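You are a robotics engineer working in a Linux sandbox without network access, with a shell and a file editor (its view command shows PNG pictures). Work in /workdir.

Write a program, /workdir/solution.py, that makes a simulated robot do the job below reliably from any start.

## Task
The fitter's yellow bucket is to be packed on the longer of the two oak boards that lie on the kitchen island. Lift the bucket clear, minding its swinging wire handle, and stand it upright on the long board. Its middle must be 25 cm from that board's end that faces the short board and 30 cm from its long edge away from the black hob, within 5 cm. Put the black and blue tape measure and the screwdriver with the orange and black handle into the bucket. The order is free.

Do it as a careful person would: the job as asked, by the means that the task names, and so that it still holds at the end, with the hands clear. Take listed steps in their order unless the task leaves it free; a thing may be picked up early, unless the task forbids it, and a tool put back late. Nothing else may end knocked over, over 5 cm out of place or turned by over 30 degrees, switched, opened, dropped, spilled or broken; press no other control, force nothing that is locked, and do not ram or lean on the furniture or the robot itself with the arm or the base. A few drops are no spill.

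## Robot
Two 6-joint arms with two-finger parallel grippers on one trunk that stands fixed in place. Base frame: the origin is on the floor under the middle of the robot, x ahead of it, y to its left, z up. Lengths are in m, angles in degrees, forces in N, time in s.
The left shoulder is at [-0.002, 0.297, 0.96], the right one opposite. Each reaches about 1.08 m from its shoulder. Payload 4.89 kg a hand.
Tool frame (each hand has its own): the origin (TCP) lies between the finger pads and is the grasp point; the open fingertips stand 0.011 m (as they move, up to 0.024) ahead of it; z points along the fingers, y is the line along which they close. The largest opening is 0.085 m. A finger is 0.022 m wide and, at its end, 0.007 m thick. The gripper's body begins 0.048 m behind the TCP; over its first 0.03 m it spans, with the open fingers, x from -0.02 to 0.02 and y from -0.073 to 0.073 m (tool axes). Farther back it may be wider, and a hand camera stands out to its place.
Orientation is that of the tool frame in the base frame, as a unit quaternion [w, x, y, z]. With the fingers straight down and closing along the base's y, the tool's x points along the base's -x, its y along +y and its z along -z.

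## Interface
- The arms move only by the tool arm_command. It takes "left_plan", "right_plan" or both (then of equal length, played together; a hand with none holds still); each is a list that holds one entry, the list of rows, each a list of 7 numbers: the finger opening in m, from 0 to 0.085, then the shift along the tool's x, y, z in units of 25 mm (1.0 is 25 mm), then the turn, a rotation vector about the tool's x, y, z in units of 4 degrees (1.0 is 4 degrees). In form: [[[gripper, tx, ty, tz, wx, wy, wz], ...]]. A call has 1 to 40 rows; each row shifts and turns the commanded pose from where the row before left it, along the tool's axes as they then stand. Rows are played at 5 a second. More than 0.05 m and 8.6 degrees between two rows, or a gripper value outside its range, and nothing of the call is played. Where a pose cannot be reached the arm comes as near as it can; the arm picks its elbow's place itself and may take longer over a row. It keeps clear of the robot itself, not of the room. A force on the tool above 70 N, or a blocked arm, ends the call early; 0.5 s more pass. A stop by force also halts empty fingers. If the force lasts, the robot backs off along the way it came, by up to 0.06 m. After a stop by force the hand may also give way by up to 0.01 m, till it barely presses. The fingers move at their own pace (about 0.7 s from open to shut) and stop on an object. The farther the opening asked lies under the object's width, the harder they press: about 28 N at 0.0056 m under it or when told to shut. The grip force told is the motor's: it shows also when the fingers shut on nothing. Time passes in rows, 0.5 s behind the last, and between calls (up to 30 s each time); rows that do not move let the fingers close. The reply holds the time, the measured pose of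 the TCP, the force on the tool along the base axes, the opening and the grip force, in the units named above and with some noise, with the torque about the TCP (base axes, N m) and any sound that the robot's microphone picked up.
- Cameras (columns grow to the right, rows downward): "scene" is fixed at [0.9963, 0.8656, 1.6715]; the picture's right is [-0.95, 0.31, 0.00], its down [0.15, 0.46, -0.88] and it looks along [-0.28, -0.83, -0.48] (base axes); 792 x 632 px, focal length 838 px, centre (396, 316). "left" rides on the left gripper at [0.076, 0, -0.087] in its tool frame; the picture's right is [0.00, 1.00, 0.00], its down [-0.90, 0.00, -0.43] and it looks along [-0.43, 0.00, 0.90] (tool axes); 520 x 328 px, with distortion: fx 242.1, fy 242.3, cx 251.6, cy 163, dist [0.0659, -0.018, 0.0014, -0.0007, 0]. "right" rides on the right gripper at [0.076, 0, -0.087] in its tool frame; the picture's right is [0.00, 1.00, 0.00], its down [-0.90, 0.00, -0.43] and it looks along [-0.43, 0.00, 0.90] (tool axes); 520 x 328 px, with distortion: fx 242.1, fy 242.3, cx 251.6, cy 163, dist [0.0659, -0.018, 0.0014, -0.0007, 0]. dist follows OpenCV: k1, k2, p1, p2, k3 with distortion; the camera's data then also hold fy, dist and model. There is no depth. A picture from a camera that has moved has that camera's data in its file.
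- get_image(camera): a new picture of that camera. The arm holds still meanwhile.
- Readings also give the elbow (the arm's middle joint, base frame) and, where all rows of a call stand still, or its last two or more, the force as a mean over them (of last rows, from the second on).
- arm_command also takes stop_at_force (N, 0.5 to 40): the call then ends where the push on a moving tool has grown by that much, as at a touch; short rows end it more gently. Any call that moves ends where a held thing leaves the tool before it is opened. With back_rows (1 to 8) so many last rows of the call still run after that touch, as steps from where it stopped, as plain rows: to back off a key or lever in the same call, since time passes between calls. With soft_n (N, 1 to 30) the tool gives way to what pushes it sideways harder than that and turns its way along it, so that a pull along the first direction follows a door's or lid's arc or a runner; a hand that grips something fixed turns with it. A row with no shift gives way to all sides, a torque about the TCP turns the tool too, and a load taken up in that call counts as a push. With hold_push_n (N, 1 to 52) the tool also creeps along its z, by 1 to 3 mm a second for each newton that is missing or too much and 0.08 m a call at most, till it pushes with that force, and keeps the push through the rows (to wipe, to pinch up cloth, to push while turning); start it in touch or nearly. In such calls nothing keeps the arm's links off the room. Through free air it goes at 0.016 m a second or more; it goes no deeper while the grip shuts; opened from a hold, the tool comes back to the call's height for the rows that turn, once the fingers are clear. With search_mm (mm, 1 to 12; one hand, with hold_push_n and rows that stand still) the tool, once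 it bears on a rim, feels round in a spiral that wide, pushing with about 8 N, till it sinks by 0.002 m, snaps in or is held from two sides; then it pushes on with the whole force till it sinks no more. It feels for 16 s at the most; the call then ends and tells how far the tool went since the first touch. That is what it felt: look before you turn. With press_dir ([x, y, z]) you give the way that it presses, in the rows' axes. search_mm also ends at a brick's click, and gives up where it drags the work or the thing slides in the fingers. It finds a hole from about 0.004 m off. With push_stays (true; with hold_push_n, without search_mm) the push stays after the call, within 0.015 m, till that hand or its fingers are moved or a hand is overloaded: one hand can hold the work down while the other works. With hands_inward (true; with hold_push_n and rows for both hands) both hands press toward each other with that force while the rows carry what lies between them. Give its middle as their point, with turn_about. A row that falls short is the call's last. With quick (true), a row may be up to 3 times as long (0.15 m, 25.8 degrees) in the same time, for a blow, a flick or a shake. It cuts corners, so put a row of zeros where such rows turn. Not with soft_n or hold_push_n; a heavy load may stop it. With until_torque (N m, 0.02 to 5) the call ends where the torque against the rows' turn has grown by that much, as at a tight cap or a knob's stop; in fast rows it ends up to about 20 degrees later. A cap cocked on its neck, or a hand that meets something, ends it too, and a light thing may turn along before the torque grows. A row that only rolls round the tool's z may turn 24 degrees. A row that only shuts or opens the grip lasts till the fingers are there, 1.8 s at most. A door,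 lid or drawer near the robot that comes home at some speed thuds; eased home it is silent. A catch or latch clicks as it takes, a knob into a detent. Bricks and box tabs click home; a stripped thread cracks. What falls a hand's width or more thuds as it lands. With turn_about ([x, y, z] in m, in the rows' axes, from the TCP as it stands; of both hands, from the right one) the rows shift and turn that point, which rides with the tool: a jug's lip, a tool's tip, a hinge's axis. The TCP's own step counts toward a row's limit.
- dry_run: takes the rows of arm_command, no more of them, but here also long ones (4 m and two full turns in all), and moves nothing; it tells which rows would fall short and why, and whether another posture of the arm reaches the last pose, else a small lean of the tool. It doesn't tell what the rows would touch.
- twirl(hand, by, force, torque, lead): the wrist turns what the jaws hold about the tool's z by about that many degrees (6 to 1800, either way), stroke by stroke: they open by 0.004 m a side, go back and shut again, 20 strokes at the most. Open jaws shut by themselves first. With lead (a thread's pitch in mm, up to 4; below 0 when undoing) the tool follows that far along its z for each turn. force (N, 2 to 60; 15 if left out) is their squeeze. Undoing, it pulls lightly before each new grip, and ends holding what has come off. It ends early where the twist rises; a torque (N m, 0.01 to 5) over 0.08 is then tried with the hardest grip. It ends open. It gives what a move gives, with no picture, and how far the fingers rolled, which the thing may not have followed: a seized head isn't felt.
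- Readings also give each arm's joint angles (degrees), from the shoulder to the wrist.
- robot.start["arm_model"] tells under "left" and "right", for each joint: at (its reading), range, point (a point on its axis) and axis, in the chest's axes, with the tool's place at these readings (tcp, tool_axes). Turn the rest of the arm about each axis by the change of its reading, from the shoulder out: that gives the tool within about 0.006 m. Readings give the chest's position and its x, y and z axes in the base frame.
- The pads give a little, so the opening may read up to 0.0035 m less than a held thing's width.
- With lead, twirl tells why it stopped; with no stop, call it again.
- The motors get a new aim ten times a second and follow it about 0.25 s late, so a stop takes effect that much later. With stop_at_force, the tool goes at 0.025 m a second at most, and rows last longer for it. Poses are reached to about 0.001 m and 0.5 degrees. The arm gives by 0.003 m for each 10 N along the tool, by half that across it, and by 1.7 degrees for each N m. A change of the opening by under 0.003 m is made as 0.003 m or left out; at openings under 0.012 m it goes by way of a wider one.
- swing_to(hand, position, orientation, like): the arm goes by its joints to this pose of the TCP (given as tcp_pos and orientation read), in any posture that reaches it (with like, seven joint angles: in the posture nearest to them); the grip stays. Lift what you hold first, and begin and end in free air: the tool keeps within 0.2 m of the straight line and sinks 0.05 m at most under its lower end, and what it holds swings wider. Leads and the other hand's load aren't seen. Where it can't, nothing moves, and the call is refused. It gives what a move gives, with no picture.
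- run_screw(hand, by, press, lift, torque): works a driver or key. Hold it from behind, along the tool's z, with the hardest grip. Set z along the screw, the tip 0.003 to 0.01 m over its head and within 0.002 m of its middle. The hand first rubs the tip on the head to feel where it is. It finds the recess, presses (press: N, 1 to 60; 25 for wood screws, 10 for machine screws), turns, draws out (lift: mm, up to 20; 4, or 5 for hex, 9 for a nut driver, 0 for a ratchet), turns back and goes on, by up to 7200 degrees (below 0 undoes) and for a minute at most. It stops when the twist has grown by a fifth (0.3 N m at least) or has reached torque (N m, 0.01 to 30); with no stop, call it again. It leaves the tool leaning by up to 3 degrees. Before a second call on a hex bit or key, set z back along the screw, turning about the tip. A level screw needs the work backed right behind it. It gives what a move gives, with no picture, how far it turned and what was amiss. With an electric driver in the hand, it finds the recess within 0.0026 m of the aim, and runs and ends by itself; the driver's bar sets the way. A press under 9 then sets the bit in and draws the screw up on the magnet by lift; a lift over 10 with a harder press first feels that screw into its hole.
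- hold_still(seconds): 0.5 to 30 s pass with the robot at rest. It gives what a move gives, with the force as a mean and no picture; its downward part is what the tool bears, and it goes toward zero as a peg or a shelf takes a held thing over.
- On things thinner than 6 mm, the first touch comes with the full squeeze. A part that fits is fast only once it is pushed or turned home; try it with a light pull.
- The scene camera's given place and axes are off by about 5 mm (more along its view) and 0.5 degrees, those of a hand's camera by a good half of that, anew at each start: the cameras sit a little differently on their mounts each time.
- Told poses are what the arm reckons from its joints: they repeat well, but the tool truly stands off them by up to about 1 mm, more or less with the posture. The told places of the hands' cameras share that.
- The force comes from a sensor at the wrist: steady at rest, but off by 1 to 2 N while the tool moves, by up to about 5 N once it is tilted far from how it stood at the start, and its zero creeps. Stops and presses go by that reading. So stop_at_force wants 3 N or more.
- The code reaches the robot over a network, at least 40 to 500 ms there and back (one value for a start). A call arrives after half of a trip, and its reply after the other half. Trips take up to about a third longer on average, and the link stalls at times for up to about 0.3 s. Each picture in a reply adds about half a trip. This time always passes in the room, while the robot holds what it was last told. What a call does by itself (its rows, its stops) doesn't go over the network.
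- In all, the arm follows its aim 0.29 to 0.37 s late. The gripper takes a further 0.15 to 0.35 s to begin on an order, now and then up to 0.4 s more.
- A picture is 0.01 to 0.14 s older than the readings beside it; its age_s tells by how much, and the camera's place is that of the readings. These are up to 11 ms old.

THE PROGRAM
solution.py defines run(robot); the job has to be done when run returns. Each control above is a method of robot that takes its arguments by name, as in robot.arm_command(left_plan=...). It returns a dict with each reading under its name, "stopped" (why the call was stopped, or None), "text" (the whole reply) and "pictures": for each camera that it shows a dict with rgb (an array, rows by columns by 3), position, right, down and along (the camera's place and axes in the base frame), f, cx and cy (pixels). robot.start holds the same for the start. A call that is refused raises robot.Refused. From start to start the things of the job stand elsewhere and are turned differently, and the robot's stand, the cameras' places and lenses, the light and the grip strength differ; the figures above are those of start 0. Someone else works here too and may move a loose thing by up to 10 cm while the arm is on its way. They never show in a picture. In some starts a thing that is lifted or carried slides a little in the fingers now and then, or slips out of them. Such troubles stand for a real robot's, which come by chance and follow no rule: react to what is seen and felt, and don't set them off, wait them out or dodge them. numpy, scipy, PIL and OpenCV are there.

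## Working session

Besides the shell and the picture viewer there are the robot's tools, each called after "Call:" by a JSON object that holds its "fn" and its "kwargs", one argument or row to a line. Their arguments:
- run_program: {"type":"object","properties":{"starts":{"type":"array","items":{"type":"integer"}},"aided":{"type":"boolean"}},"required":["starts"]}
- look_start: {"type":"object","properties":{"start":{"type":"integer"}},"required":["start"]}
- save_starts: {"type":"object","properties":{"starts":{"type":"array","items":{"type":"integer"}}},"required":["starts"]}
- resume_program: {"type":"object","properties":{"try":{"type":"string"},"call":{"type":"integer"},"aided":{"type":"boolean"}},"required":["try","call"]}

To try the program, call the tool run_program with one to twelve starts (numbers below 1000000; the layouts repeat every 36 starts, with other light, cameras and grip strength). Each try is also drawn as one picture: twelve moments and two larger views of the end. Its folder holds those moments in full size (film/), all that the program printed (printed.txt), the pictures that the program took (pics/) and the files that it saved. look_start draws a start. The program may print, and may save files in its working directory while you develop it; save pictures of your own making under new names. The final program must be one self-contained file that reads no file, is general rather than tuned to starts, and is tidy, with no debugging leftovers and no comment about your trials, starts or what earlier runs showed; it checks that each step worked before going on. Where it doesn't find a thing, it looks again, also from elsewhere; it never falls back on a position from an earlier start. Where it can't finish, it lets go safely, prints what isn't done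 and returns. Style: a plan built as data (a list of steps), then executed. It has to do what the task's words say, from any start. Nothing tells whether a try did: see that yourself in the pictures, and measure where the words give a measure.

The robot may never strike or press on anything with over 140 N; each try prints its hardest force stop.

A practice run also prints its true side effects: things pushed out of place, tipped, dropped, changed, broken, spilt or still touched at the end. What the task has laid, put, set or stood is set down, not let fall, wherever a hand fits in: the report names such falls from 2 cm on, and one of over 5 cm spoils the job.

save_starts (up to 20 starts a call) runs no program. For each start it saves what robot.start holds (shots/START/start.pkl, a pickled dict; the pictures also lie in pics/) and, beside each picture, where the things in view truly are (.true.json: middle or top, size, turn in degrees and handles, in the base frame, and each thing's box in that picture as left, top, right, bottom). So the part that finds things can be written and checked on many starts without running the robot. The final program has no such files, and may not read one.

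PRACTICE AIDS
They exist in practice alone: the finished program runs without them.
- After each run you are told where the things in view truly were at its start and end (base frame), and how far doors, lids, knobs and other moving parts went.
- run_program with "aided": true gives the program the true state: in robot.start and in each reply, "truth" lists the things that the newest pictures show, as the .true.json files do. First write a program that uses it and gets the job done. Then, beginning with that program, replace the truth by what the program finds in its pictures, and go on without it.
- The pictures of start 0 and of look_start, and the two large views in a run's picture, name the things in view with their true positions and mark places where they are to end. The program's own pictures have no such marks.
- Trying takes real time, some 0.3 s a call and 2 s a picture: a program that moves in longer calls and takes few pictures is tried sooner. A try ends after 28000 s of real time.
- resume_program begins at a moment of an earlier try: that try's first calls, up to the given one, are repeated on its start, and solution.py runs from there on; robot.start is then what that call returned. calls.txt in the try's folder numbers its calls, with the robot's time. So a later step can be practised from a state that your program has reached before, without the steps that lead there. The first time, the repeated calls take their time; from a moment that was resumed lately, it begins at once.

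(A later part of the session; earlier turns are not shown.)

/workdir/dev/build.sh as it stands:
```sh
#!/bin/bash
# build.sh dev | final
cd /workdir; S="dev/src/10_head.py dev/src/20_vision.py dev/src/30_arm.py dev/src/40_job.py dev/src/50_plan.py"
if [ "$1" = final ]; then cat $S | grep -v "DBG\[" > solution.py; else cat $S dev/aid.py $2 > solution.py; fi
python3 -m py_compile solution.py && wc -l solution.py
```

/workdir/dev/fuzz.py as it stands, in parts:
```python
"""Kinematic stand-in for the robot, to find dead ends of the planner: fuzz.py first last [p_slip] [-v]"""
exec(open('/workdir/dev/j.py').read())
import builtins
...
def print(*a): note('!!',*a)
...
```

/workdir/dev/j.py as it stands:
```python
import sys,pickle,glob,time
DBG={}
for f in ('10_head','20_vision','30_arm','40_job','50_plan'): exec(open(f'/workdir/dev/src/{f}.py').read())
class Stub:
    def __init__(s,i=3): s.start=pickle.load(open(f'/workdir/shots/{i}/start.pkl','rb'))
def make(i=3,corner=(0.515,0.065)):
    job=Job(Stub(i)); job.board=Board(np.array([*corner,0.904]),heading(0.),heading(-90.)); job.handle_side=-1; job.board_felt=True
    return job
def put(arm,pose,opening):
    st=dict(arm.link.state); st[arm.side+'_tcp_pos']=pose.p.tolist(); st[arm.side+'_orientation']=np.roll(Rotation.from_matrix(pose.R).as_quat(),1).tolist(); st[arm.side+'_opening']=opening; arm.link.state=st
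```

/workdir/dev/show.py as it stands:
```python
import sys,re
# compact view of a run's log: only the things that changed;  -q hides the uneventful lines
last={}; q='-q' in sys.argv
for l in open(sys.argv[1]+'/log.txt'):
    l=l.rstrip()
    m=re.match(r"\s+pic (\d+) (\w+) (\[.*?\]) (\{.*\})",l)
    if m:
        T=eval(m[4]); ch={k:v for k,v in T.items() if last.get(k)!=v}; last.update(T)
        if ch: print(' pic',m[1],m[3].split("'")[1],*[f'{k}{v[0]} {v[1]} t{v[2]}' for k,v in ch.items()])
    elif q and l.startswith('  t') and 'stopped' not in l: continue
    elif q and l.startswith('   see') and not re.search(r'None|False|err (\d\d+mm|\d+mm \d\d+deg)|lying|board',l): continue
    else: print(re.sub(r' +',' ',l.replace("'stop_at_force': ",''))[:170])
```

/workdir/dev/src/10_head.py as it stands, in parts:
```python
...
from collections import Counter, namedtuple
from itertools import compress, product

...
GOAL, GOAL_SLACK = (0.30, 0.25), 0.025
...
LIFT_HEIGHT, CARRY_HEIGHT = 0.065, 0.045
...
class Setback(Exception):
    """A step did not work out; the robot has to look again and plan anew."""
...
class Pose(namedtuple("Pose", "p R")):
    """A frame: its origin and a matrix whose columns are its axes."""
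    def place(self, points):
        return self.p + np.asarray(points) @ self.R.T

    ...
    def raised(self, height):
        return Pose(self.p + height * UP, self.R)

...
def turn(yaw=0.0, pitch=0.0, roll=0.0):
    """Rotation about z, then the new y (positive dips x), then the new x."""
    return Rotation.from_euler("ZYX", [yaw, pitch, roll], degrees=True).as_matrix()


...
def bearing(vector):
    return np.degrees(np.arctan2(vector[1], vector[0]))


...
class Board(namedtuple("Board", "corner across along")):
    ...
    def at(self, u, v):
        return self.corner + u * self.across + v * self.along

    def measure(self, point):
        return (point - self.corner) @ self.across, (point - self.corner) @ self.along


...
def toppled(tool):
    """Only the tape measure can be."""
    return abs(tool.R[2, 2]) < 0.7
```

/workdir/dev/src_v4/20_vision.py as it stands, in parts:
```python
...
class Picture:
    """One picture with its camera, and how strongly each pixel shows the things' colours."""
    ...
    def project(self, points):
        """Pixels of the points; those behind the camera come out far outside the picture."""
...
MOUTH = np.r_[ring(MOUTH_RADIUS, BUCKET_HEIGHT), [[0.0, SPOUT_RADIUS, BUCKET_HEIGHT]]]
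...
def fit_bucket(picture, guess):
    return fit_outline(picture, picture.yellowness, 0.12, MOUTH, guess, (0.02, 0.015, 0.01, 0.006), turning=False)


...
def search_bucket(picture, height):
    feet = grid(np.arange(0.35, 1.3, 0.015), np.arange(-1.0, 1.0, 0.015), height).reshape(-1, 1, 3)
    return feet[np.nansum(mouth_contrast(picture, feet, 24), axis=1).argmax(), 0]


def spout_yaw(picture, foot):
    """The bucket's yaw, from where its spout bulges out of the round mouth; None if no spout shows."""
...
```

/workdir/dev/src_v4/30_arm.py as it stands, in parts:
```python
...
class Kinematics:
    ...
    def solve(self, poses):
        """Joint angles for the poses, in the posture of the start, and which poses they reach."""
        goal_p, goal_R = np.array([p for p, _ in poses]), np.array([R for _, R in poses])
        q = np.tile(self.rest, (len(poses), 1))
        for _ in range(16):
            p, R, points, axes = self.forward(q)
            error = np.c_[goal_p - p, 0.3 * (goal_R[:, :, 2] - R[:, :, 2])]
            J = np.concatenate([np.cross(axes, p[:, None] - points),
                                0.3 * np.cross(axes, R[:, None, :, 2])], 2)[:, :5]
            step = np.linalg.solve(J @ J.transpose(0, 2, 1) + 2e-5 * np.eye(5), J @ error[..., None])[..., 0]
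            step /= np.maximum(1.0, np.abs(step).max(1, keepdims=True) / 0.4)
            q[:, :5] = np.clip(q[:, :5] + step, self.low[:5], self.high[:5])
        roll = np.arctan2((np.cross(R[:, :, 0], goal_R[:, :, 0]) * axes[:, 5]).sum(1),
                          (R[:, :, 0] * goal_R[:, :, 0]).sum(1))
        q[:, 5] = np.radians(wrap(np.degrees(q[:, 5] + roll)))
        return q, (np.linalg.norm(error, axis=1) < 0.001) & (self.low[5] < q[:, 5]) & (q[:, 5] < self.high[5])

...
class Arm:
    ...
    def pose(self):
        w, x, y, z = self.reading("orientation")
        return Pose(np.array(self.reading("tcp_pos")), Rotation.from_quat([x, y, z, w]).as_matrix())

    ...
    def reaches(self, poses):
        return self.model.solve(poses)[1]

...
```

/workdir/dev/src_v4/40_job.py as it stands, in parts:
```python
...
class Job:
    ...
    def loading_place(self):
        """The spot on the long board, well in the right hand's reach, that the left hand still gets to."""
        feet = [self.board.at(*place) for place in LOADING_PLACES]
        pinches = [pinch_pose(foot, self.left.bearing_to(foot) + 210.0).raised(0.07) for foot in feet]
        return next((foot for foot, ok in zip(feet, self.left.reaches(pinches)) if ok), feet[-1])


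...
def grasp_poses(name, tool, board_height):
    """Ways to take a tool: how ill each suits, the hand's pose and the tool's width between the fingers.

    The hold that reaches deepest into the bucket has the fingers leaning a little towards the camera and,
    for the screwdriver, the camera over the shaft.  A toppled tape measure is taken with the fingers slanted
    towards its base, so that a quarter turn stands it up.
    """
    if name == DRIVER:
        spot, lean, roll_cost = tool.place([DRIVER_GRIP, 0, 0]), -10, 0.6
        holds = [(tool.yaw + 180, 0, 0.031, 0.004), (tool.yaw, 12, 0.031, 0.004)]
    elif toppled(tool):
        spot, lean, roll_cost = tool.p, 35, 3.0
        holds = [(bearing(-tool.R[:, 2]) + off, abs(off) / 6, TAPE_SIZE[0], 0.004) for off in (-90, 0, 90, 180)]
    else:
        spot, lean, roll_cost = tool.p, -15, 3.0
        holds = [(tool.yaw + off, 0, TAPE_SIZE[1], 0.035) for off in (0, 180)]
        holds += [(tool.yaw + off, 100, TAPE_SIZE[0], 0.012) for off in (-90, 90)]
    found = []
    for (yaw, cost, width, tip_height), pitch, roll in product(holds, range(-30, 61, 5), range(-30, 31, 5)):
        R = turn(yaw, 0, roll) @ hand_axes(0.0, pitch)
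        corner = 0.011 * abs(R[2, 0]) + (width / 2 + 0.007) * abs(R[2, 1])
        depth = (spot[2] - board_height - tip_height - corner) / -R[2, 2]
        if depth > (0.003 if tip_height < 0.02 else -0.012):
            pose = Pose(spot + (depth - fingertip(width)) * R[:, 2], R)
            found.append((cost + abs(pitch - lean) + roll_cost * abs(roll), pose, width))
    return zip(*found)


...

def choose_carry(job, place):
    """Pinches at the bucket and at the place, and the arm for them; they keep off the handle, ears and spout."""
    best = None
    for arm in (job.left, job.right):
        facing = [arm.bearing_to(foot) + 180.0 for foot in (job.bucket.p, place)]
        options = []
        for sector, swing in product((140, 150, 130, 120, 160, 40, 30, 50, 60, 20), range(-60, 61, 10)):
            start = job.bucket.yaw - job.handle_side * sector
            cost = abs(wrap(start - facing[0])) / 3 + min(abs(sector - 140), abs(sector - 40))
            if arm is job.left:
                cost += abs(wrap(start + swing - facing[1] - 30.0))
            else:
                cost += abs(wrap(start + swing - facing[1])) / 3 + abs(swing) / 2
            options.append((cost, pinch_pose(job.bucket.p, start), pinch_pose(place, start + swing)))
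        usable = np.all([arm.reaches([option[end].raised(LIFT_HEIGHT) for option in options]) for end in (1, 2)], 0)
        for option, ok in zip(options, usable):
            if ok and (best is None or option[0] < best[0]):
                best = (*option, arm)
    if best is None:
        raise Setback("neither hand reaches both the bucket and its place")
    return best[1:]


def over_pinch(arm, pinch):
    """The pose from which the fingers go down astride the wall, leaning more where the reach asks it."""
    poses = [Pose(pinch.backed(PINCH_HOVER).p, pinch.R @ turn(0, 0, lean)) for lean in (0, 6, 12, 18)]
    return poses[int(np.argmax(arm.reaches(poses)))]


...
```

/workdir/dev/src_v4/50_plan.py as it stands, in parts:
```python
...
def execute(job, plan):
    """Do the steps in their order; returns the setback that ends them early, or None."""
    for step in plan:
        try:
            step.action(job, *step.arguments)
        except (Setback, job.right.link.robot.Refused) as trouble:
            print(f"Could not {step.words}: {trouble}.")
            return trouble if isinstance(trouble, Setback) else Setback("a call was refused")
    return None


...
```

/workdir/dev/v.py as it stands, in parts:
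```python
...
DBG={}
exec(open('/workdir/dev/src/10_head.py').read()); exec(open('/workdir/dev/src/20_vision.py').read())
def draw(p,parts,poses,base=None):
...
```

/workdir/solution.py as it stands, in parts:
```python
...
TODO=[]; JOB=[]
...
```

```bash
cd /workdir; ls runs | tail -6; python3 dev/show.py runs/022_start0 -q | cut -c1-190 | tail -70
```

```text
021_start8
021_start9
022_start0
022_start4
022_start8
022_start9
SCENARIO 0 [('tape measure', 0.185)]
== free the hands 0.0
== find the boards 0.0
 pic 0 locate_board bucket[0.8, 0.24, 1.036] 0.0 t0 tape m[0.757, -0.282, 0.937] -43.0 t1 cross [0.621, -0.429, 0.919] 171.0 t0
 see board [ 0.51 -0.034 0.906] 0.0 (np.float64(0.35536467025447177), np.float64(-0.0006918381799829451)) (np.float64(0.20614077318160928), np.float64(0.2619053976876395)
== feel the board's height 8.9
 t 23.8 right [0.6304, -0.7335, 0.9152] F [0.0, 0.1, 1.1] w 0.0851 {4} stopped in row 14 (right hand): the force on the tool changed by as much as was asked; the commande
 see board [ 0.51 -0.032 0.9042] 0.0 (np.float64(0.35536467025447177), np.float64(-0.0006918381799829451)) (np.float64(0.2036118532884567), np.float64(0.2603293885575964)
== find the bucket 26.4
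== find the tools 34.5
 see 0 screwdriver None None None
== set the tape measure aside 34.5
 t 69.4 right [0.6634, -0.7578, 0.963] F [0.6, 0.4, -1.9] w 0.0319 {4} stopped in row 10 (right hand): the force on the tool changed by as much as was asked; the commande
 pic 5 lay_aside tape m[0.669, -0.761, 0.937] 151.0 t1
== set the screwdriver aside 76.0
 t 108.8 right [0.6774, -0.6107, 0.9326] F [0.2, 0.4, 0.6] w 0.0333 {4} stopped in row 10 (right hand): the force on the tool changed by as much as was asked; the command
 pic 8 lay_aside cross [0.718, -0.573, 0.919] 43.0 t0
== lift the bucket to the long board's near corner 115.0
 pic 11 view bucket[0.663, -0.248, 1.036] 23.0 t0
== put the screwdriver into the bucket 169.9
 WAY screwdriver z 0.97 at 213 gap [0.016] under -0.0 up 0.4 [-71. 16. 14. 0. 20.] 264
 pic 14 lower_into_bucket cross [0.66, -0.254, 1.229] 28.0 t16
 HELD screwdriver [-3. -1. 1.] tilt 16 16
 pic 15 view cross [0.663, -0.249, 0.932] 29.0 t8
== put the tape measure into the bucket 236.3
 WAY tape measure z 0.972 at 121 gap [0.01] under 0.003 up 0.4 [-40. 10. 5. 3. 11.] 196
FORCED DROP tape measure [ 0.669 -0.428 1.269]
!! Could not put the tape measure into the bucket: the tape measure has slipped out of the right hand.
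== free the hands 269.5
== find the bucket 269.5
 pic 18 view tape m[0.691, -0.454, 0.937] 174.0 t1
== find the tools 275.2
== lift the bucket away from the tools 281.6
 pic 23 view bucket[0.812, -0.157, 1.036] 21.0 t0 cross [0.812, -0.158, 0.932] 27.0 t8
== set the tape measure aside 321.0
 t 347.4 right [0.676, -0.7651, 0.9631] F [0.7, 0.2, -2.2] w 0.0319 {4} stopped in row 11 (right hand): the force on the tool changed by as much as was asked; the command
 pic 26 lay_aside tape m[0.67, -0.762, 0.937] 151.0 t1
== lift the bucket to the long board's near corner 353.7
!! Could not lift the bucket to the long board's near corner: the left hand cannot reach that far.
== free the hands 376.6
== find the bucket 381.7
 pic 29 view bucket[0.811, -0.163, 1.036] 18.0 t0 cross [0.811, -0.164, 0.932] 24.0 t8
== find the tools 392.4
== lift the bucket to the long board's near corner 404.5
 pic 34 view bucket[0.662, -0.256, 1.036] 17.0 t0 cross [0.662, -0.257, 0.932] 23.0 t8
== put the tape measure into the bucket 442.0
 WAY tape measure z 0.972 at 120 gap [0.01] under 0.003 up 0.4 [-44. 10. 5. 3. 14.] 264
 pic 37 lower_into_bucket tape m[0.636, -0.22, 1.243] -180.0 t1
 HELD tape measure [ 1. -1. -0.] tilt 1 1
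 pic 38 view tape m[0.628, -0.221, 0.941] 179.0 t1
== lift the bucket to its place 501.7
 pic 41 view bucket[0.813, -0.284, 1.036] 16.0 t0 tape m[0.779, -0.249, 0.941] 179.0 t1 cross [0.812, -0.285, 0.932] 22.0 t8
== look the job over 539.3
== free the hands 542.4
== draw the hands back 542.4
!! The packed bucket stands at its place.
```

View /workdir/runs/022_start0/film.png

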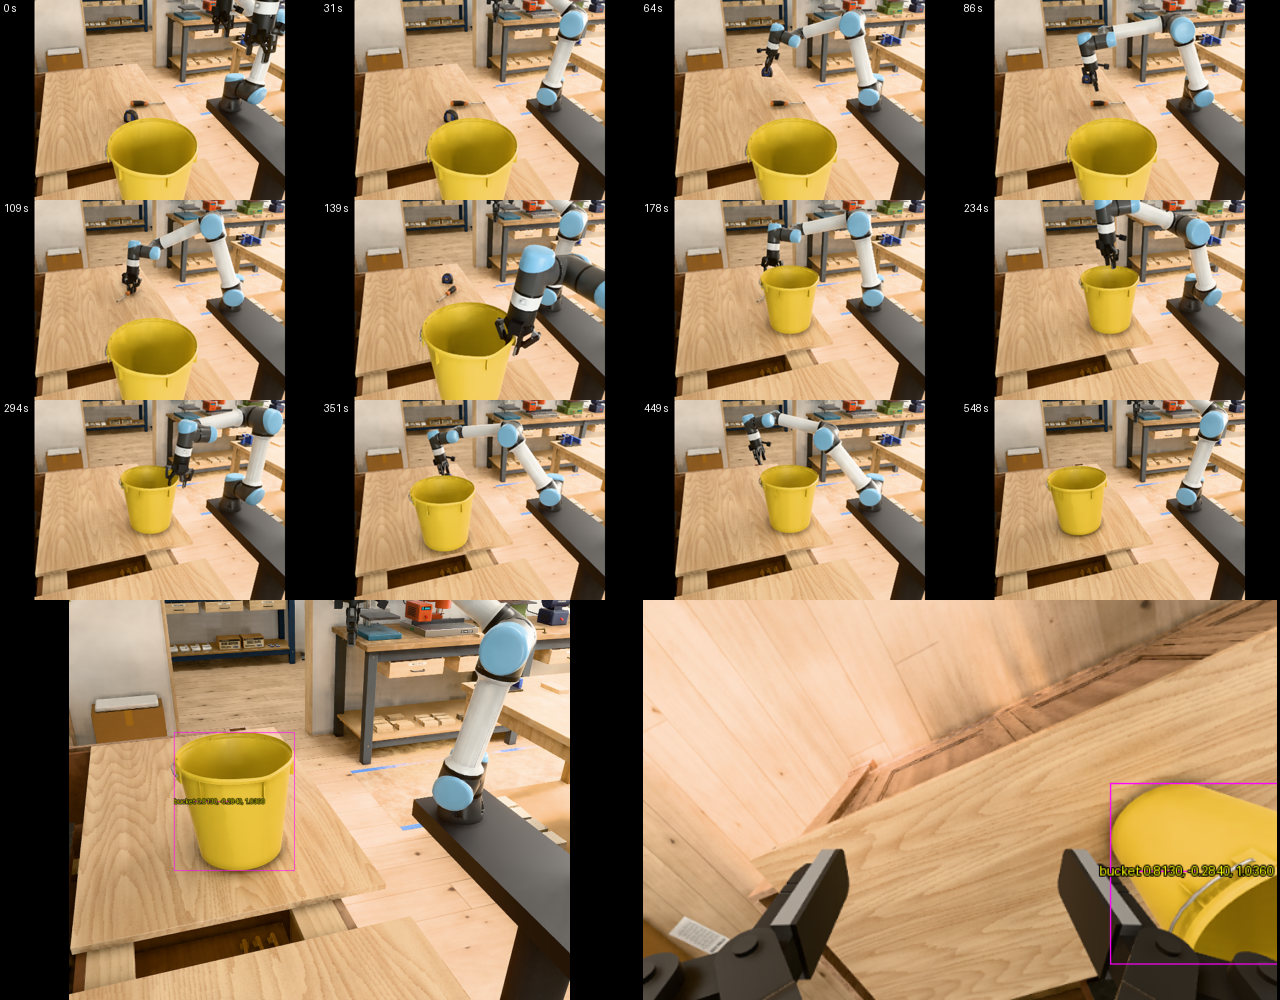

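```bash
cd /workdir; cat dev/show.py | head -30; awk '/near corner 353.7/,/find the bucket 381.7/' runs/022_start0/log.txt | cut -c1-220
```

```text
import sys,re
# compact view of a run's log: only the things that changed;  -q hides the uneventful lines
last={}; q='-q' in sys.argv
for l in open(sys.argv[1]+'/log.txt'):
    l=l.rstrip()
    m=re.match(r"\s+pic (\d+) (\w+) (\[.*?\]) (\{.*\})",l)
    if m:
        T=eval(m[4]); ch={k:v for k,v in T.items() if last.get(k)!=v}; last.update(T)
        if ch: print(' pic',m[1],m[3].split("'")[1],*[f'{k}{v[0]} {v[1]} t{v[2]}' for k,v in ch.items()])
    elif q and l.startswith('  t') and 'stopped' not in l: continue
    elif q and l.startswith('   see') and not re.search(r'None|False|err (\d\d+mm|\d+mm \d\d+deg)|lying|board',l): continue
    else: print(re.sub(r' +',' ',l.replace("'stop_at_force': ",''))[:170])
== lift the bucket to the long board's near corner 353.7
  t 366.8 left [0.692, -0.0804, 1.2006] F [0.5, -0.1, 0.0] w 0.0851 {} 
  pic 27 left ['take_bucket', 'carry_bucket', '<lambda>'] {'bucket': ([0.812, -0.157, 1.036], 21.0, 0, [0.904, 1.169]), 'tape m': ([0.67, -0.762, 0.937], 151.0, 1, [0.904, 0.971]), 'cross ': ([0.812, -0.158, 0.932], 27.0
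   see 27 bucket [ 0.813 -0.156  0.904] 24 -1 err 2mm 3deg
  t 369.2 left [0.692, -0.0804, 1.2006] F [0.8, 0.0, -0.3] w 0.0604 {} 
  t 373.7 left [0.7025, -0.0867, 1.1281] F [0.6, -0.8, 0.1] w 0.0604 {'stop_at_force': 6} 
  pic 28 left ['take_bucket', 'carry_bucket', '<lambda>'] {'bucket': ([0.812, -0.157, 1.036], 21.0, 0, [0.904, 1.169]), 'tape m': ([0.67, -0.762, 0.937], 151.0, 1, [0.904, 0.971]), 'cross ': ([0.812, -0.158, 0.932], 27.0
  t 376.6 left [0.7022, -0.0864, 1.1273] F [1.3, -1.4, 1.0] w 0.0141 {} 
!! Could not lift the bucket to the long board's near corner: the left hand cannot reach that far.
== free the hands 376.6
  t 379.1 left [0.7024, -0.0863, 1.1274] F [0.1, -0.6, 0.5] w 0.0604 {} 
== find the bucket 381.7
```

```bash
cd /workdir; for s in 4 8 9; do echo "--- $s"; python3 dev/show.py runs/022_start$s -q | cut -c1-170 | awk '/FORCED/,0' | head -40; done
```

```text
--- 4
FORCED DROP screwdriver [ 0.682 -0.277 1.253]
!! Could not put the screwdriver into the bucket: the screwdriver has slipped out of the right hand.
== free the hands 193.1
== find the bucket 193.1
 pic 14 view bucket[0.712, -0.202, 1.036] 25.0 t0 cross [0.709, -0.21, 0.926] 3.0 t123
== find the tools 203.8
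 see 16 screwdriver None None None
 see 17 screwdriver None None None
== put the tape measure into the bucket 217.9
 WAY tape measure z 0.971 at 121 gap [0.01] under 0.003 up 1.2 [-44. 16. 11. 9. 7.] 469
 pic 21 lower_into_bucket tape m[0.69, -0.167, 1.248] 180.0 t19
 HELD tape measure [-0. 1. 0.] tilt 19 19
 pic 22 view tape m[0.677, -0.167, 0.941] 178.0 t1
== lift the bucket to its place 276.9
 t 302.5 right [0.7353, -0.199, 1.1273] F [-0.1, -0.7, -3.8] w 0.0159 {10} stopped in row 18 (right hand): the force on the tool changed by as much as was asked; the comm
 pic 25 view bucket[0.865, -0.236, 1.036] 21.0 t0 tape m[0.833, -0.199, 0.941] 174.0 t1 cross [0.862, -0.244, 0.926] -1.0 t122
== look the job over 314.6
== free the hands 317.3
== draw the hands back 317.3
!! The packed bucket stands at its place.
--- 8
FORCED DROP tape measure [ 0.661 -0.377 1.268]
!! Could not put the tape measure into the bucket: the tape measure has slipped out of the right hand.
== free the hands 251.4
== find the bucket 251.4
 pic 18 view bucket[0.661, -0.261, 1.036] 21.0 t0 tape m[0.716, -0.278, 0.942] 114.0 t103 cross [0.66, -0.259, 0.933] 33.0 t13
== find the tools 256.7
 see 19 tape measure None None None
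 see 20 tape measure None None None
 see 21 tape measure None None None
== lift the bucket to its place 264.0
 t 287.5 right [0.6893, -0.2461, 1.1291] F [0.1, 0.8, -0.7] w 0.0161 {10} stopped in row 18 (right hand): the force on the tool changed by as much as was asked; the comma
 pic 25 view bucket[0.818, -0.287, 1.036] 21.0 t0 tape m[0.873, -0.305, 0.942] 114.0 t103 cross [0.817, -0.286, 0.933] 32.0 t19
== look the job over 298.6
 see 26 tape measure None None None
== free the hands 301.1
== draw the hands back 301.1
!! The packed bucket stands at its place.
--- 9
FORCED DROP screwdriver [ 0.654 -0.381 1.254]
!! Could not put the screwdriver into the bucket: the screwdriver has slipped out of the right hand.
== free the hands 196.7
== find the bucket 196.7
 pic 14 view cross [0.727, -0.556, 0.919] 64.0 t0
== find the tools 208.9
== put the screwdriver into the bucket 217.7
 WAY screwdriver z 0.97 at 213 gap [0.016] under 0.0 up 0.4 [-71. 16. 14. 0. 20.] 263
 pic 19 lower_into_bucket cross [0.662, -0.235, 1.229] 27.0 t17
 HELD screwdriver [-3. -3. 2.] tilt 17 16
 pic 20 view cross [0.667, -0.231, 0.933] 28.0 t12
== put the tape measure into the bucket 282.3
 WAY tape measure z 0.971 at 120 gap [0.01] under 0.003 up 0.8 [-40. 10. 5. 3. 11.] 189
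FORCED DROP tape measure [ 0.671 -0.384 1.273]
!! Could not put the tape measure into the bucket: the tape measure has slipped out of the right hand.
== free the hands 312.2
== find the bucket 312.2
 pic 23 view bucket[0.667, -0.229, 1.036] 18.0 t0 tape m[0.855, -0.589, 0.938] 172.0 t101 cross [0.667, -0.23, 0.933] 28.0 t12
== find the tools 317.4
 see 24 tape measure None None None
== put the tape measure into the bucket 324.7
 WAY tape measure z 0.973 at 312 gap [0.011] under 0.006 up 0.4 [-36. 11. 8. 6. 9.] 127
 pic 29 lower_into_bucket tape m[0.697, -0.263, 1.246] 123.0 t97
 HELD tape measure [-3. 6. 2.] tilt 97 4
 pic 30 view tape m[0.697, -0.264, 0.944] 128.0 t91
== lift the bucket to its place 384.2
 pic 33 view bucket[0.812, -0.237, 1.036] 12.0 t0 tape m[0.837, -0.276, 0.943] 111.0 t94 cross [0.811, -0.238, 0.933] 21.0 t12
== look the job over 419.0
== free the hands 421.7
== draw the hands back 421.7
!! The packed bucket stands at its place.
```

```bash
cd /workdir; export OMP_NUM_THREADS=1 OPENBLAS_NUM_THREADS=1; python3 - <<'EOF'
def sub(f,a,b):
    s=open(f).read(); assert s.count(a)==1,(a,s.count(a)); open(f,'w').write(s.replace(a,b))
J='dev/src/40_job.py'
sub(J,'''    best = None
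    for arm in (job.left, job.right):
        facing''','''    found = []
    for arm in (job.left, job.right):
        facing''')
sub(J,'''        usable = np.all([arm.reaches([option[end].raised(LIFT_HEIGHT) for option in options]) for end in (1, 2)], 0)
        for option, ok in zip(options, usable):
            if ok and (best is None or option[0] < best[0]):
                best = (*option, arm)
    if best is None:
        raise Setback("neither hand reaches both the bucket and its place")
    return best[1:]
''','''        costs, pinches, ends = zip(*options)
        lifts, delivers, with_ease = (arm.reaches([pose.raised(LIFT_HEIGHT + spare) for pose in poses])
                                      for poses, spare in ((pinches, 0.0), (ends, 0.0), (pinches, 0.02)))
        found += compress(zip(costs + 60.0 * ~with_ease, pinches, ends, repeat(arm)), lifts & delivers)
    if not found:
        raise Setback("neither hand reaches both the bucket and its place")
    return min(found, key=lambda option: option[0])[1:]
''')
sub('dev/src/10_head.py','from itertools import compress, product','from itertools import compress, product, repeat')
sub('dev/src/10_head.py','"""Only the tape measure can be."""','"""Whether a tool in this pose lies on its side, as the tape measure may."""')
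sub('dev/src/30_arm.py','in the posture of the start, and which','in the arm\'s resting posture, and which')
sub('dev/src/50_plan.py','''        except (Setback, job.right.link.robot.Refused) as trouble:
            print(f"Could not {step.words}: {trouble}.")
            return trouble if isinstance(trouble, Setback) else Setback("a call was refused")
''','''        except Exception as trouble:   # a refused call or an unforeseen fault is met like any setback
            print(f"Could not {step.words}: {trouble}.")
            return trouble if isinstance(trouble, Setback) else Setback(type(trouble).__name__)
''')
EOF
cat > /tmp/cc.py <<'EOF'
exec(open('/workdir/dev/j.py').read())
import re
new=choose_carry
src=open('/workdir/dev/src_v4/40_job.py').read(); src=src[src.index('def choose_carry'):src.index('def over_pinch')]
exec(src); old=choose_carry
n=d=0
for cx,cy in product((0.515,0.565),(-0.035,0.015,0.065)):
    job=make(3,(cx,cy)); L=job.loading_place(); G=job.board.at(*GOAL)
    for a,yaw,b in [(job.board.at(0.285+du,-0.275+dv),0,L) for du,dv in ((0,0),(.1,0),(-.1,0),(0,.1),(0,-.1),(.07,.07),(.07,-.07))]+[(L,22,G),(L,10,G)]:
        job.bucket=Pose(a,turn(yaw)); r=[]
        for f in (old,new):
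            try: p,e,arm=f(job,b); r.append((arm.side,round(bearing(p.p-a)),round(bearing(e.p-b))))
            except Setback: r.append(None)
        n+=1
        if r[0]!=r[1] or None in r: d+=1; print(cx,cy,np.round(job.board.measure(a),2),r)
print(n,d)
EOF
python3 /tmp/cc.py
```

```text
0.565 -0.035 [ 0.38 -0.28] [('left', 140, 170), ('left', 150, 170)]
54 1
```

```bash
cd /workdir; dev/build.sh final; cat > dev/lint.py <<'EOF'
import ast,re,collections
s=open('/workdir/solution.py').read(); t=ast.parse(s)
for i,l in enumerate(s.split('\n'),1):
    if len(l)>120 or l!=l.rstrip(): print('line',i,len(l))
    if re.search(r'DBG|truth|open\(|pickle|TODO|debug|trial|\bstarts?\b.*#|#.*\bstart',l): print('word',i,l.strip()[:110])
loads=collections.Counter([n.id for n in ast.walk(t) if isinstance(n,ast.Name) and isinstance(n.ctx,ast.Load)]+[n.attr for n in ast.walk(t) if isinstance(n,ast.Attribute) and isinstance(n.ctx,ast.Load)])
for n in ast.walk(t):
    if isinstance(n,(ast.FunctionDef,ast.ClassDef)) and not loads[n.name] and not n.name.startswith('__'): print('unused def',n.name)
    if isinstance(n,ast.alias) and not loads[(n.asname or n.name)]: print('unused import',n.name)
    if isinstance(n,ast.Attribute) and isinstance(n.ctx,ast.Store) and not loads[n.attr]: print('unused attr',n.attr)
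    if isinstance(n,ast.Name) and isinstance(n.ctx,ast.Store) and not loads[n.id] and n.id!='_': print('unused',n.id,n.lineno)
    if isinstance(n,ast.FunctionDef):
        L={m.id for m in ast.walk(n) if isinstance(m,ast.Name) and isinstance(m.ctx,ast.Load)}
        for v in {m.id for m in ast.walk(n) if isinstance(m,ast.Name) and isinstance(m.ctx,ast.Store)}|{a.arg for a in n.args.args}:
            if v not in L and v not in('_','self'): print('unused local',n.name,v)
EOF
python3 dev/lint.py
```

```text
1457 solution.py
```

Call:
{"fn": "run_program", "kwargs": {
  "starts": [36,38,39,41,42,43]
}}

```text
start 36: the program ran to its end; ended at 431 s after 137 calls; force stops 0; side effects: none; picture: runs/023_start36/film.png
truly, at the start (base frame, m): bucket middle [0.8, 0.24, 1.036], turned 0.0 degrees; long oak board top [0.85, -0.566, 0.904], turned -90.0 degrees; tape measure middle [0.757, -0.282, 0.937], turned -43.0 degrees; cross screwdriver middle [0.621, -0.429, 0.919], turned 171.0 degrees
truly, at the end (base frame, m): bucket middle [0.808, -0.283, 1.036], turned 22.0 degrees; long oak board top [0.85, -0.566, 0.904], turned -90.0 degrees
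truly, parts that move: right island door turns from 0 (shut) to 100 (open) degrees: 0 at the start, 0 to 0 on the way, 0 at the end; bucket handle turns from 93 (shut) to -93 (open) degrees: 93 at the start, 93 to 93 on the way, 93 at the end
Could not put the screwdriver into the bucket: the screwdriver has slipped out of the right hand.
Could not put the tape measure into the bucket: the tape measure has slipped out of the right hand.
The packed bucket stands at its place.

start 38: the program ran to its end; ended at 307 s after 111 calls; force stops 0; side effects: none; picture: runs/023_start38/film.png
truly, at the start (base frame, m): bucket middle [0.8, 0.34, 1.036], turned 0.0 degrees; long oak board top [0.85, -0.466, 0.904], turned -90.0 degrees; tape measure middle [0.74, 0.02, 0.937], turned 96.0 degrees; cross screwdriver middle [0.626, -0.375, 0.919], turned 43.0 degrees
truly, at the end (base frame, m): bucket middle [0.813, -0.182, 1.036], turned 34.0 degrees; long oak board top [0.85, -0.466, 0.904], turned -90.0 degrees
truly, parts that move: right island door turns from 0 (shut) to 100 (open) degrees: 0 at the start, 0 to 0 on the way, 0 at the end; bucket handle turns from 93 (shut) to -93 (open) degrees: 93 at the start, 93 to 93 on the way, 93 at the end
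The packed bucket stands at its place.

start 39: the program ran to its end; ended at 323 s after 109 calls; force stops 0; side effects: none; picture: runs/023_start39/film.png
truly, at the start (base frame, m): bucket middle [0.8, 0.34, 1.036], turned 0.0 degrees; long oak board top [0.85, -0.466, 0.904], turned -90.0 degrees; tape measure middle [0.763, -0.118, 0.937], turned 16.0 degrees; cross screwdriver middle [0.623, -0.188, 0.919], turned -94.0 degrees
truly, at the end (base frame, m): bucket middle [0.819, -0.182, 1.036], turned 23.0 degrees; long oak board top [0.85, -0.466, 0.904], turned -90.0 degrees
truly, parts that move: bucket handle turns from 93 (shut) to -93 (open) degrees: 93 at the start, 93 to 93 on the way, 93 at the end; middle island door turns from 0 (shut) to 100 (open) degrees: 0 at the start, 0 to 0 on the way, 0 at the end
The packed bucket stands at its place.

start 41: the program ran to its end; ended at 448 s after 164 calls; force stops 0; side effects: none; picture: runs/023_start41/film.png
truly, at the start (base frame, m): bucket middle [0.8, 0.24, 1.036], turned 0.0 degrees; long oak board top [0.85, -0.566, 0.904], turned -90.0 degrees; tape measure middle [0.564, -0.146, 0.937], turned -109.0 degrees; cross screwdriver middle [0.7, -0.426, 0.919], turned 13.0 degrees
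truly, at the end (base frame, m): bucket middle [0.813, -0.294, 1.036], turned 22.0 degrees; long oak board top [0.85, -0.566, 0.904], turned -90.0 degrees
truly, parts that move: right island door turns from 0 (shut) to 100 (open) degrees: 0 at the start, 0 to 0 on the way, 0 at the end; bucket handle turns from 93 (shut) to -93 (open) degrees: 93 at the start, 93 to 93 on the way, 93 at the end
Could not set the screwdriver aside: the screwdriver has slipped out of the right hand.
Could not set the screwdriver aside: the screwdriver has slipped out of the right hand.
Could not put the tape measure into the bucket: the tape measure has slipped out of the right hand.
The packed bucket stands at its place.

start 42: the program ran to its end; ended at 304 s after 107 calls; force stops 0; side effects: none; picture: runs/023_start42/film.png
truly, at the start (base frame, m): bucket middle [0.8, 0.24, 1.036], turned 0.0 degrees; long oak board top [0.85, -0.566, 0.904], turned -90.0 degrees; tape measure middle [0.786, -0.189, 0.937], turned -17.0 degrees; cross screwdriver middle [0.752, -0.446, 0.919], turned -13.0 degrees
truly, at the end (base frame, m): bucket middle [0.813, -0.283, 1.036], turned 18.0 degrees; long oak board top [0.85, -0.566, 0.904], turned -90.0 degrees
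truly, parts that move: right island door turns from 0 (shut) to 100 (open) degrees: 0 at the start, 0 to 0 on the way, 0 at the end; bucket handle turns from 93 (shut) to -93 (open) degrees: 93 at the start, 93 to 93 on the way, 93 at the end
The packed bucket stands at its place.

start 43: the program ran to its end; ended at 636 s after 256 calls; force stops 0; side effects: none; picture: runs/023_start43/film.png
truly, at the start (base frame, m): bucket middle [0.85, 0.29, 1.036], turned 0.0 degrees; long oak board top [0.9, -0.516, 0.904], turned -90.0 degrees; tape measure middle [0.803, -0.168, 0.937], turned 66.0 degrees; cross screwdriver middle [0.664, -0.249, 0.919], turned 114.0 degrees
truly, at the end (base frame, m): bucket middle [0.862, -0.237, 1.036], turned 28.0 degrees
truly, parts that move: bucket handle turns from 93 (shut) to -93 (open) degrees: 93 at the start, 93 to 93 on the way, 93 at the end
Could not put the tape measure into the bucket: the tape measure is not to be seen in the bucket.
The packed bucket stands at its place.
```

```bash
cd /workdir; ls runs/023_start43 runs/023_start43/pics | head -120 | tr '\n' ' '; echo; cat dev/mont.py; tail -5 runs/023_start43/calls.txt | cut -c1-200; ls runs/023_start43/film
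```

```text
runs/023_start43: calls.txt film film.png pics printed.txt solution.py  runs/023_start43/pics: 000_left.json 000_left.png 000_right.json 000_right.png 000_scene.json 000_scene.png 004_right.json 004_right.png 006_right.json 006_right.png 016_left.json 016_left.png 021_right.json 021_right.png 024_right.json 024_right.png 037_right.json 037_right.png 040_right.json 040_right.png 045_right.json 045_right.png 048_right.json 048_right.png 051_right.json 051_right.png 062_right.json 062_right.png 066_left.json 066_left.png 070_left.json 070_left.png 083_right.json 083_right.png 085_right.json 085_right.png 088_right.json 088_right.png 094_right.json 094_right.png 104_right.json 104_right.png 106_right.json 106_right.png 108_right.json 108_right.png 111_right.json 111_right.png 113_right.json 113_right.png 115_right.json 115_right.png 118_right.json 118_right.png 124_right.json 124_right.png 133_right.json 133_right.png 136_right.json 136_right.png 138_right.json 138_right.png 140_right.json 140_right.png 142_right.json 142_right.png 144_right.json 144_right.png 147_right.json 147_right.png 149_right.json 149_right.png 151_right.json 151_right.png 153_right.json 153_right.png 155_right.json 155_right.png 158_right.json 158_right.png 160_right.json 160_right.png 162_right.json 162_right.png 164_right.json 164_right.png 166_right.json 166_right.png 168_right.json 168_right.png 171_right.json 171_right.png 173_right.json 173_right.png 175_right.json 175_right.png 177_right.json 177_right.png 179_right.json 179_right.png 182_right.json 182_right.png 186_left.json 186_left.png 190_right.json 190_right.png 192_right.json 192_right.png 194_right.json 194_right.png 196_right.json 
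import sys,pickle,cv2,numpy as np
out,cols,sc=sys.argv[1],int(sys.argv[2]),float(sys.argv[3])
ims=[]
for f in sys.argv[4:]:
    im=(lambda d:d.get('pic',d))(pickle.load(open(f,'rb')))['rgb'][...,::-1] if f.endswith('pkl') else cv2.imread(f)
    im=cv2.resize(im,None,fx=sc,fy=sc,interpolation=cv2.INTER_CUBIC if sc>1 else cv2.INTER_AREA)
    cv2.putText(im,'/'.join(f.split('/')[-3:]).replace('/pics','')[-34:],(4,14),0,0.45,(255,0,255),1)
    ims.append(im)
h=max(i.shape[0] for i in ims); w=max(i.shape[1] for i in ims)
ims=[cv2.copyMakeBorder(i,0,h-i.shape[0],0,w-i.shape[1],0) for i in ims]
while len(ims)%cols: ims.append(ims[0]*0)
cv2.imwrite(out,np.vstack([np.hstack(ims[i:i+cols]) for i in range(0,len(ims),cols)]))
252 628.7 s arm_command
253 628.9 s get_image
254 630.8 s arm_command
255 631.0 s get_image
256 636.2 s arm_command
00_0s.png
01_28s.png
02_54s.png
03_78s.png
04_104s.png
05_147s.png
06_210s.png
07_272s.png
08_338s.png
09_422s.png
10_530s.png
11_636s.png
```

View /workdir/runs/023_start43/film.png

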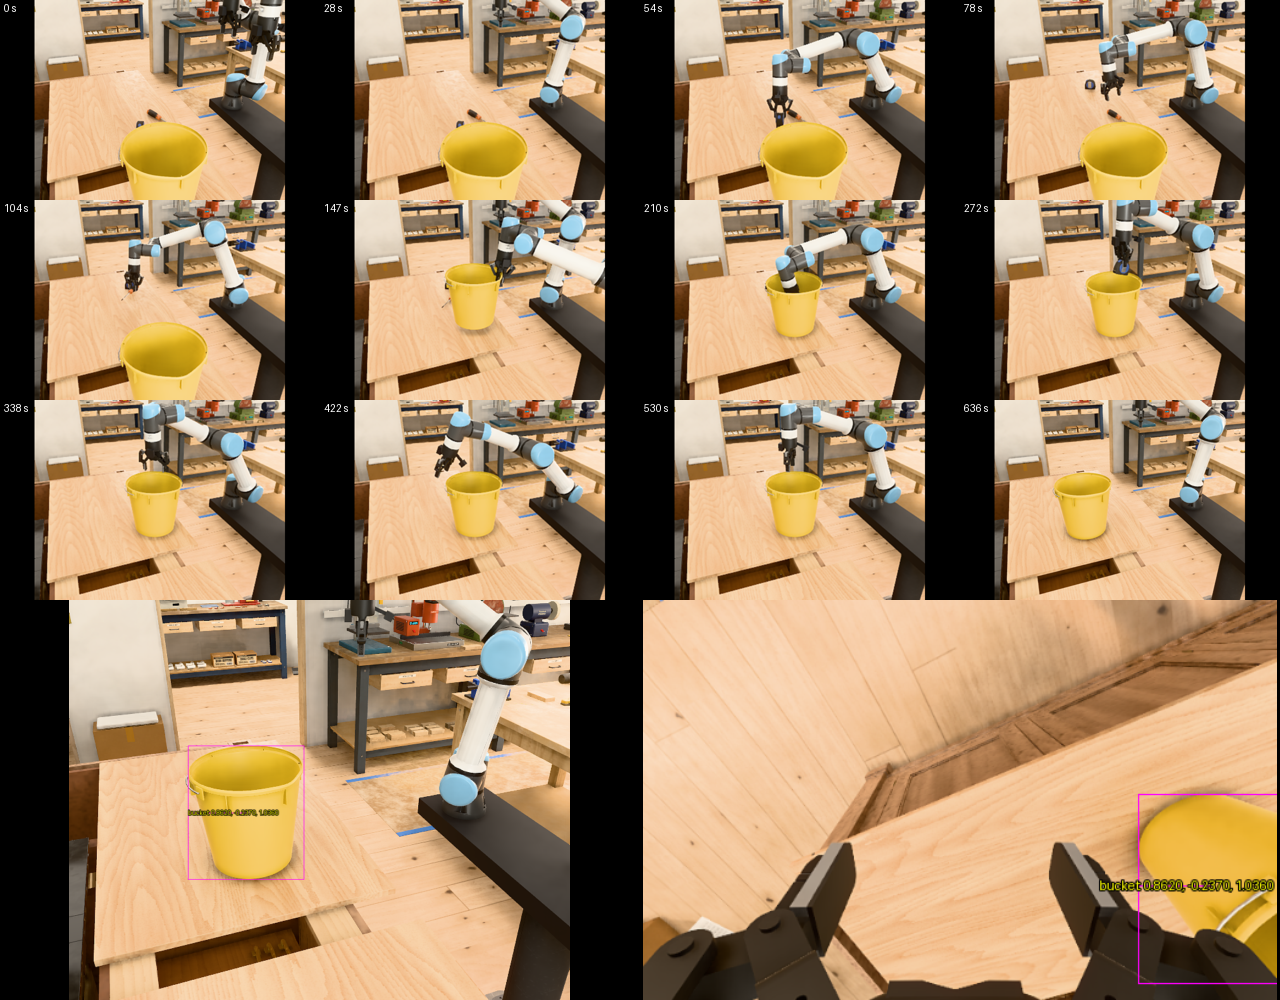

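```bash
cd /workdir; R=runs/023_start43/pics; python3 dev/mont.py /tmp/m.png 3 0.85 $R/104_right.png $R/106_right.png $R/108_right.png $R/133_right.png $R/136_right.png $R/138_right.png $R/140_right.png $R/253_right.png $R/255_right.png; python3 dev/mont.py /tmp/m2.png 3 0.85 $(for s in 36 38 39 41 42 43; do ls runs/023_start$s/pics/*.png | tail -1; done)
```

```text
(no output)
```

View /tmp/m.png

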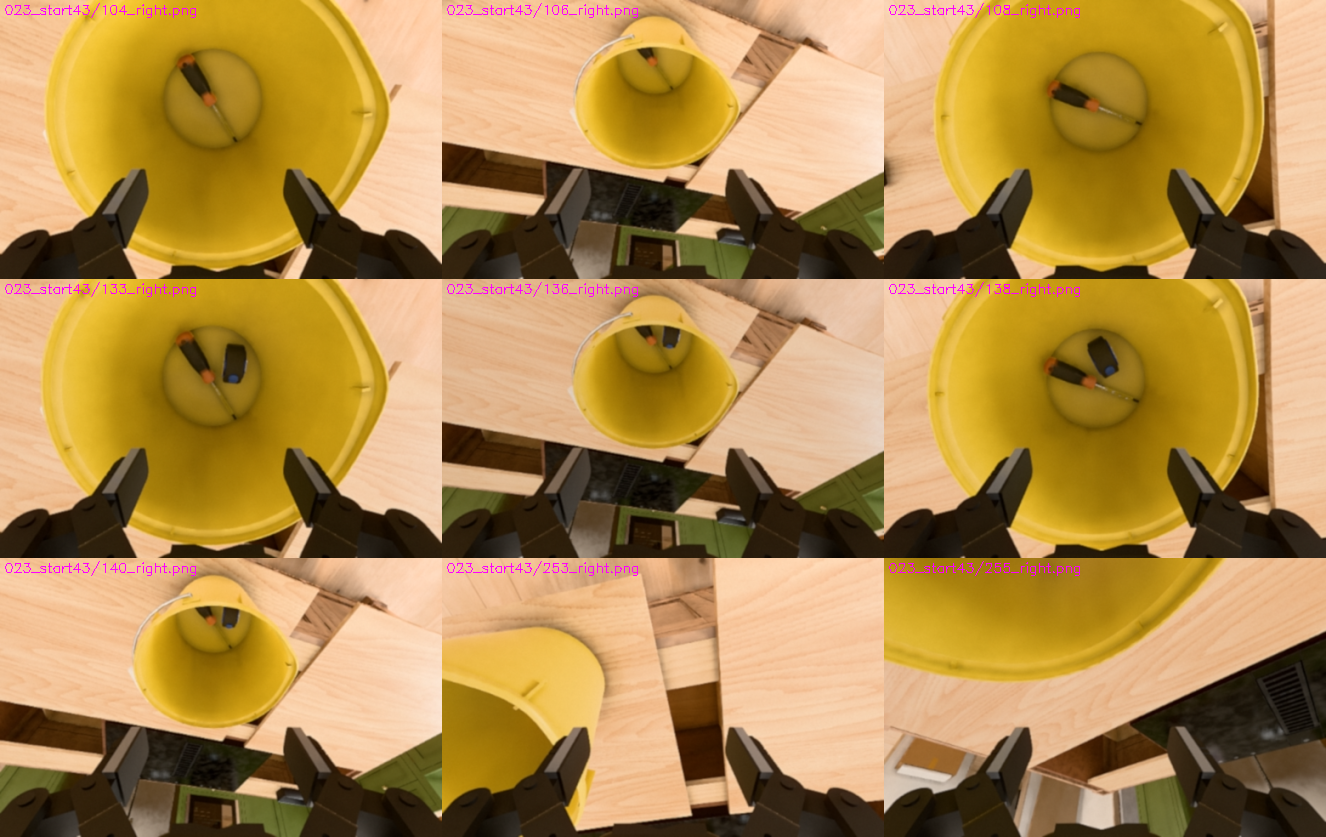

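View /tmp/m2.png

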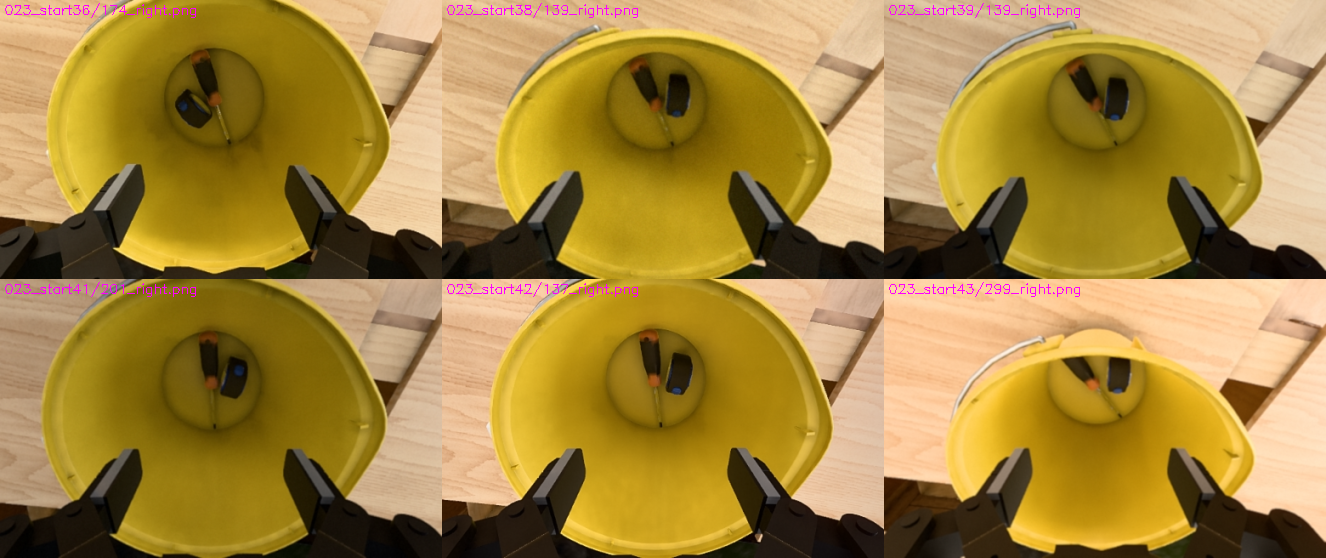

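```bash
cd /workdir; export OMP_NUM_THREADS=1 OPENBLAS_NUM_THREADS=1; cat runs/023_start43/pics/133_right.json | cut -c1-600; cat > /tmp/d.py <<'EOF'
exec(open('/workdir/dev/j.py').read())
import json
def load(f,op=0.085):
    d=json.load(open(f+'.json')); d['rgb']=cv2.imread(f+'.png')[...,::-1]; return Picture(d,op)
R='/workdir/runs/023_start43/pics/'
out=[]
for n in ('104','106','108','133','136','138'):
    p=load(R+n+'_right'); foot=search_bucket(p,0.904); f=fit_bucket(p,Pose(foot,turn(25))); g=fit_bucket(p,Pose(np.array([0.712,-0.2,0.904]),turn(25)))
    print(n,foot.round(3),f.pose.p.round(3),round(f.support,2),round(f.seen,2),'|',g.pose.p.round(3),round(g.support,2),round(g.seen,2),spout_yaw(p,g.pose.p))
    im=cv2.cvtColor(np.clip((p.yellowness+0.1)*300,0,255).astype(np.uint8),cv2.COLOR_GRAY2BGR)
    for x,y in p.project(g.pose.place(MOUTH)): cv2.circle(im,(int(x),int(y)),1,(0,0,255),-1)
    out.append(im)
cv2.imwrite('/tmp/m.png',np.vstack([np.hstack(out[:3]),np.hstack(out[3:])]))
EOF
python3 /tmp/d.py
```

```text
{"position": [0.6547, -0.2179, 1.3275], "right": [-0.3172, 0.9484, 0.0004], "down": [0.8982, 0.3003, 0.3211], "along": [0.3044, 0.1022, -0.947], "f": 242.1, "cx": 251.6, "cy": 163.0, "fy": 242.3, "dist": [0.0659, -0.018, 0.0014, -0.0007, 0], "model": "radial", "age_s": 0.04}
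104 [ 0.74  -0.19   0.904] [ 0.724 -0.197  0.904] 0.65 0.4 | [ 0.723 -0.197  0.904] 0.64 0.4 None
106 [ 0.71  -0.205  0.904] [ 0.711 -0.203  0.904] 0.89 1.0 | [ 0.712 -0.202  0.904] 0.89 1.0 None
108 [ 0.725 -0.205  0.904] [ 0.725 -0.212  0.904] 0.61 0.4 | [ 0.722 -0.2    0.904] 0.79 0.4 None
133 [ 0.74  -0.19   0.904] [ 0.724 -0.197  0.904] 0.61 0.4 | [ 0.724 -0.196  0.904] 0.61 0.4 None
136 [ 0.71  -0.205  0.904] [ 0.711 -0.202  0.904] 0.89 1.0 | [ 0.711 -0.202  0.904] 0.89 1.0 None
138 [ 0.725 -0.205  0.904] [ 0.725 -0.212  0.904] 0.61 0.42 | [ 0.723 -0.199  0.904] 0.76 0.4 None
```

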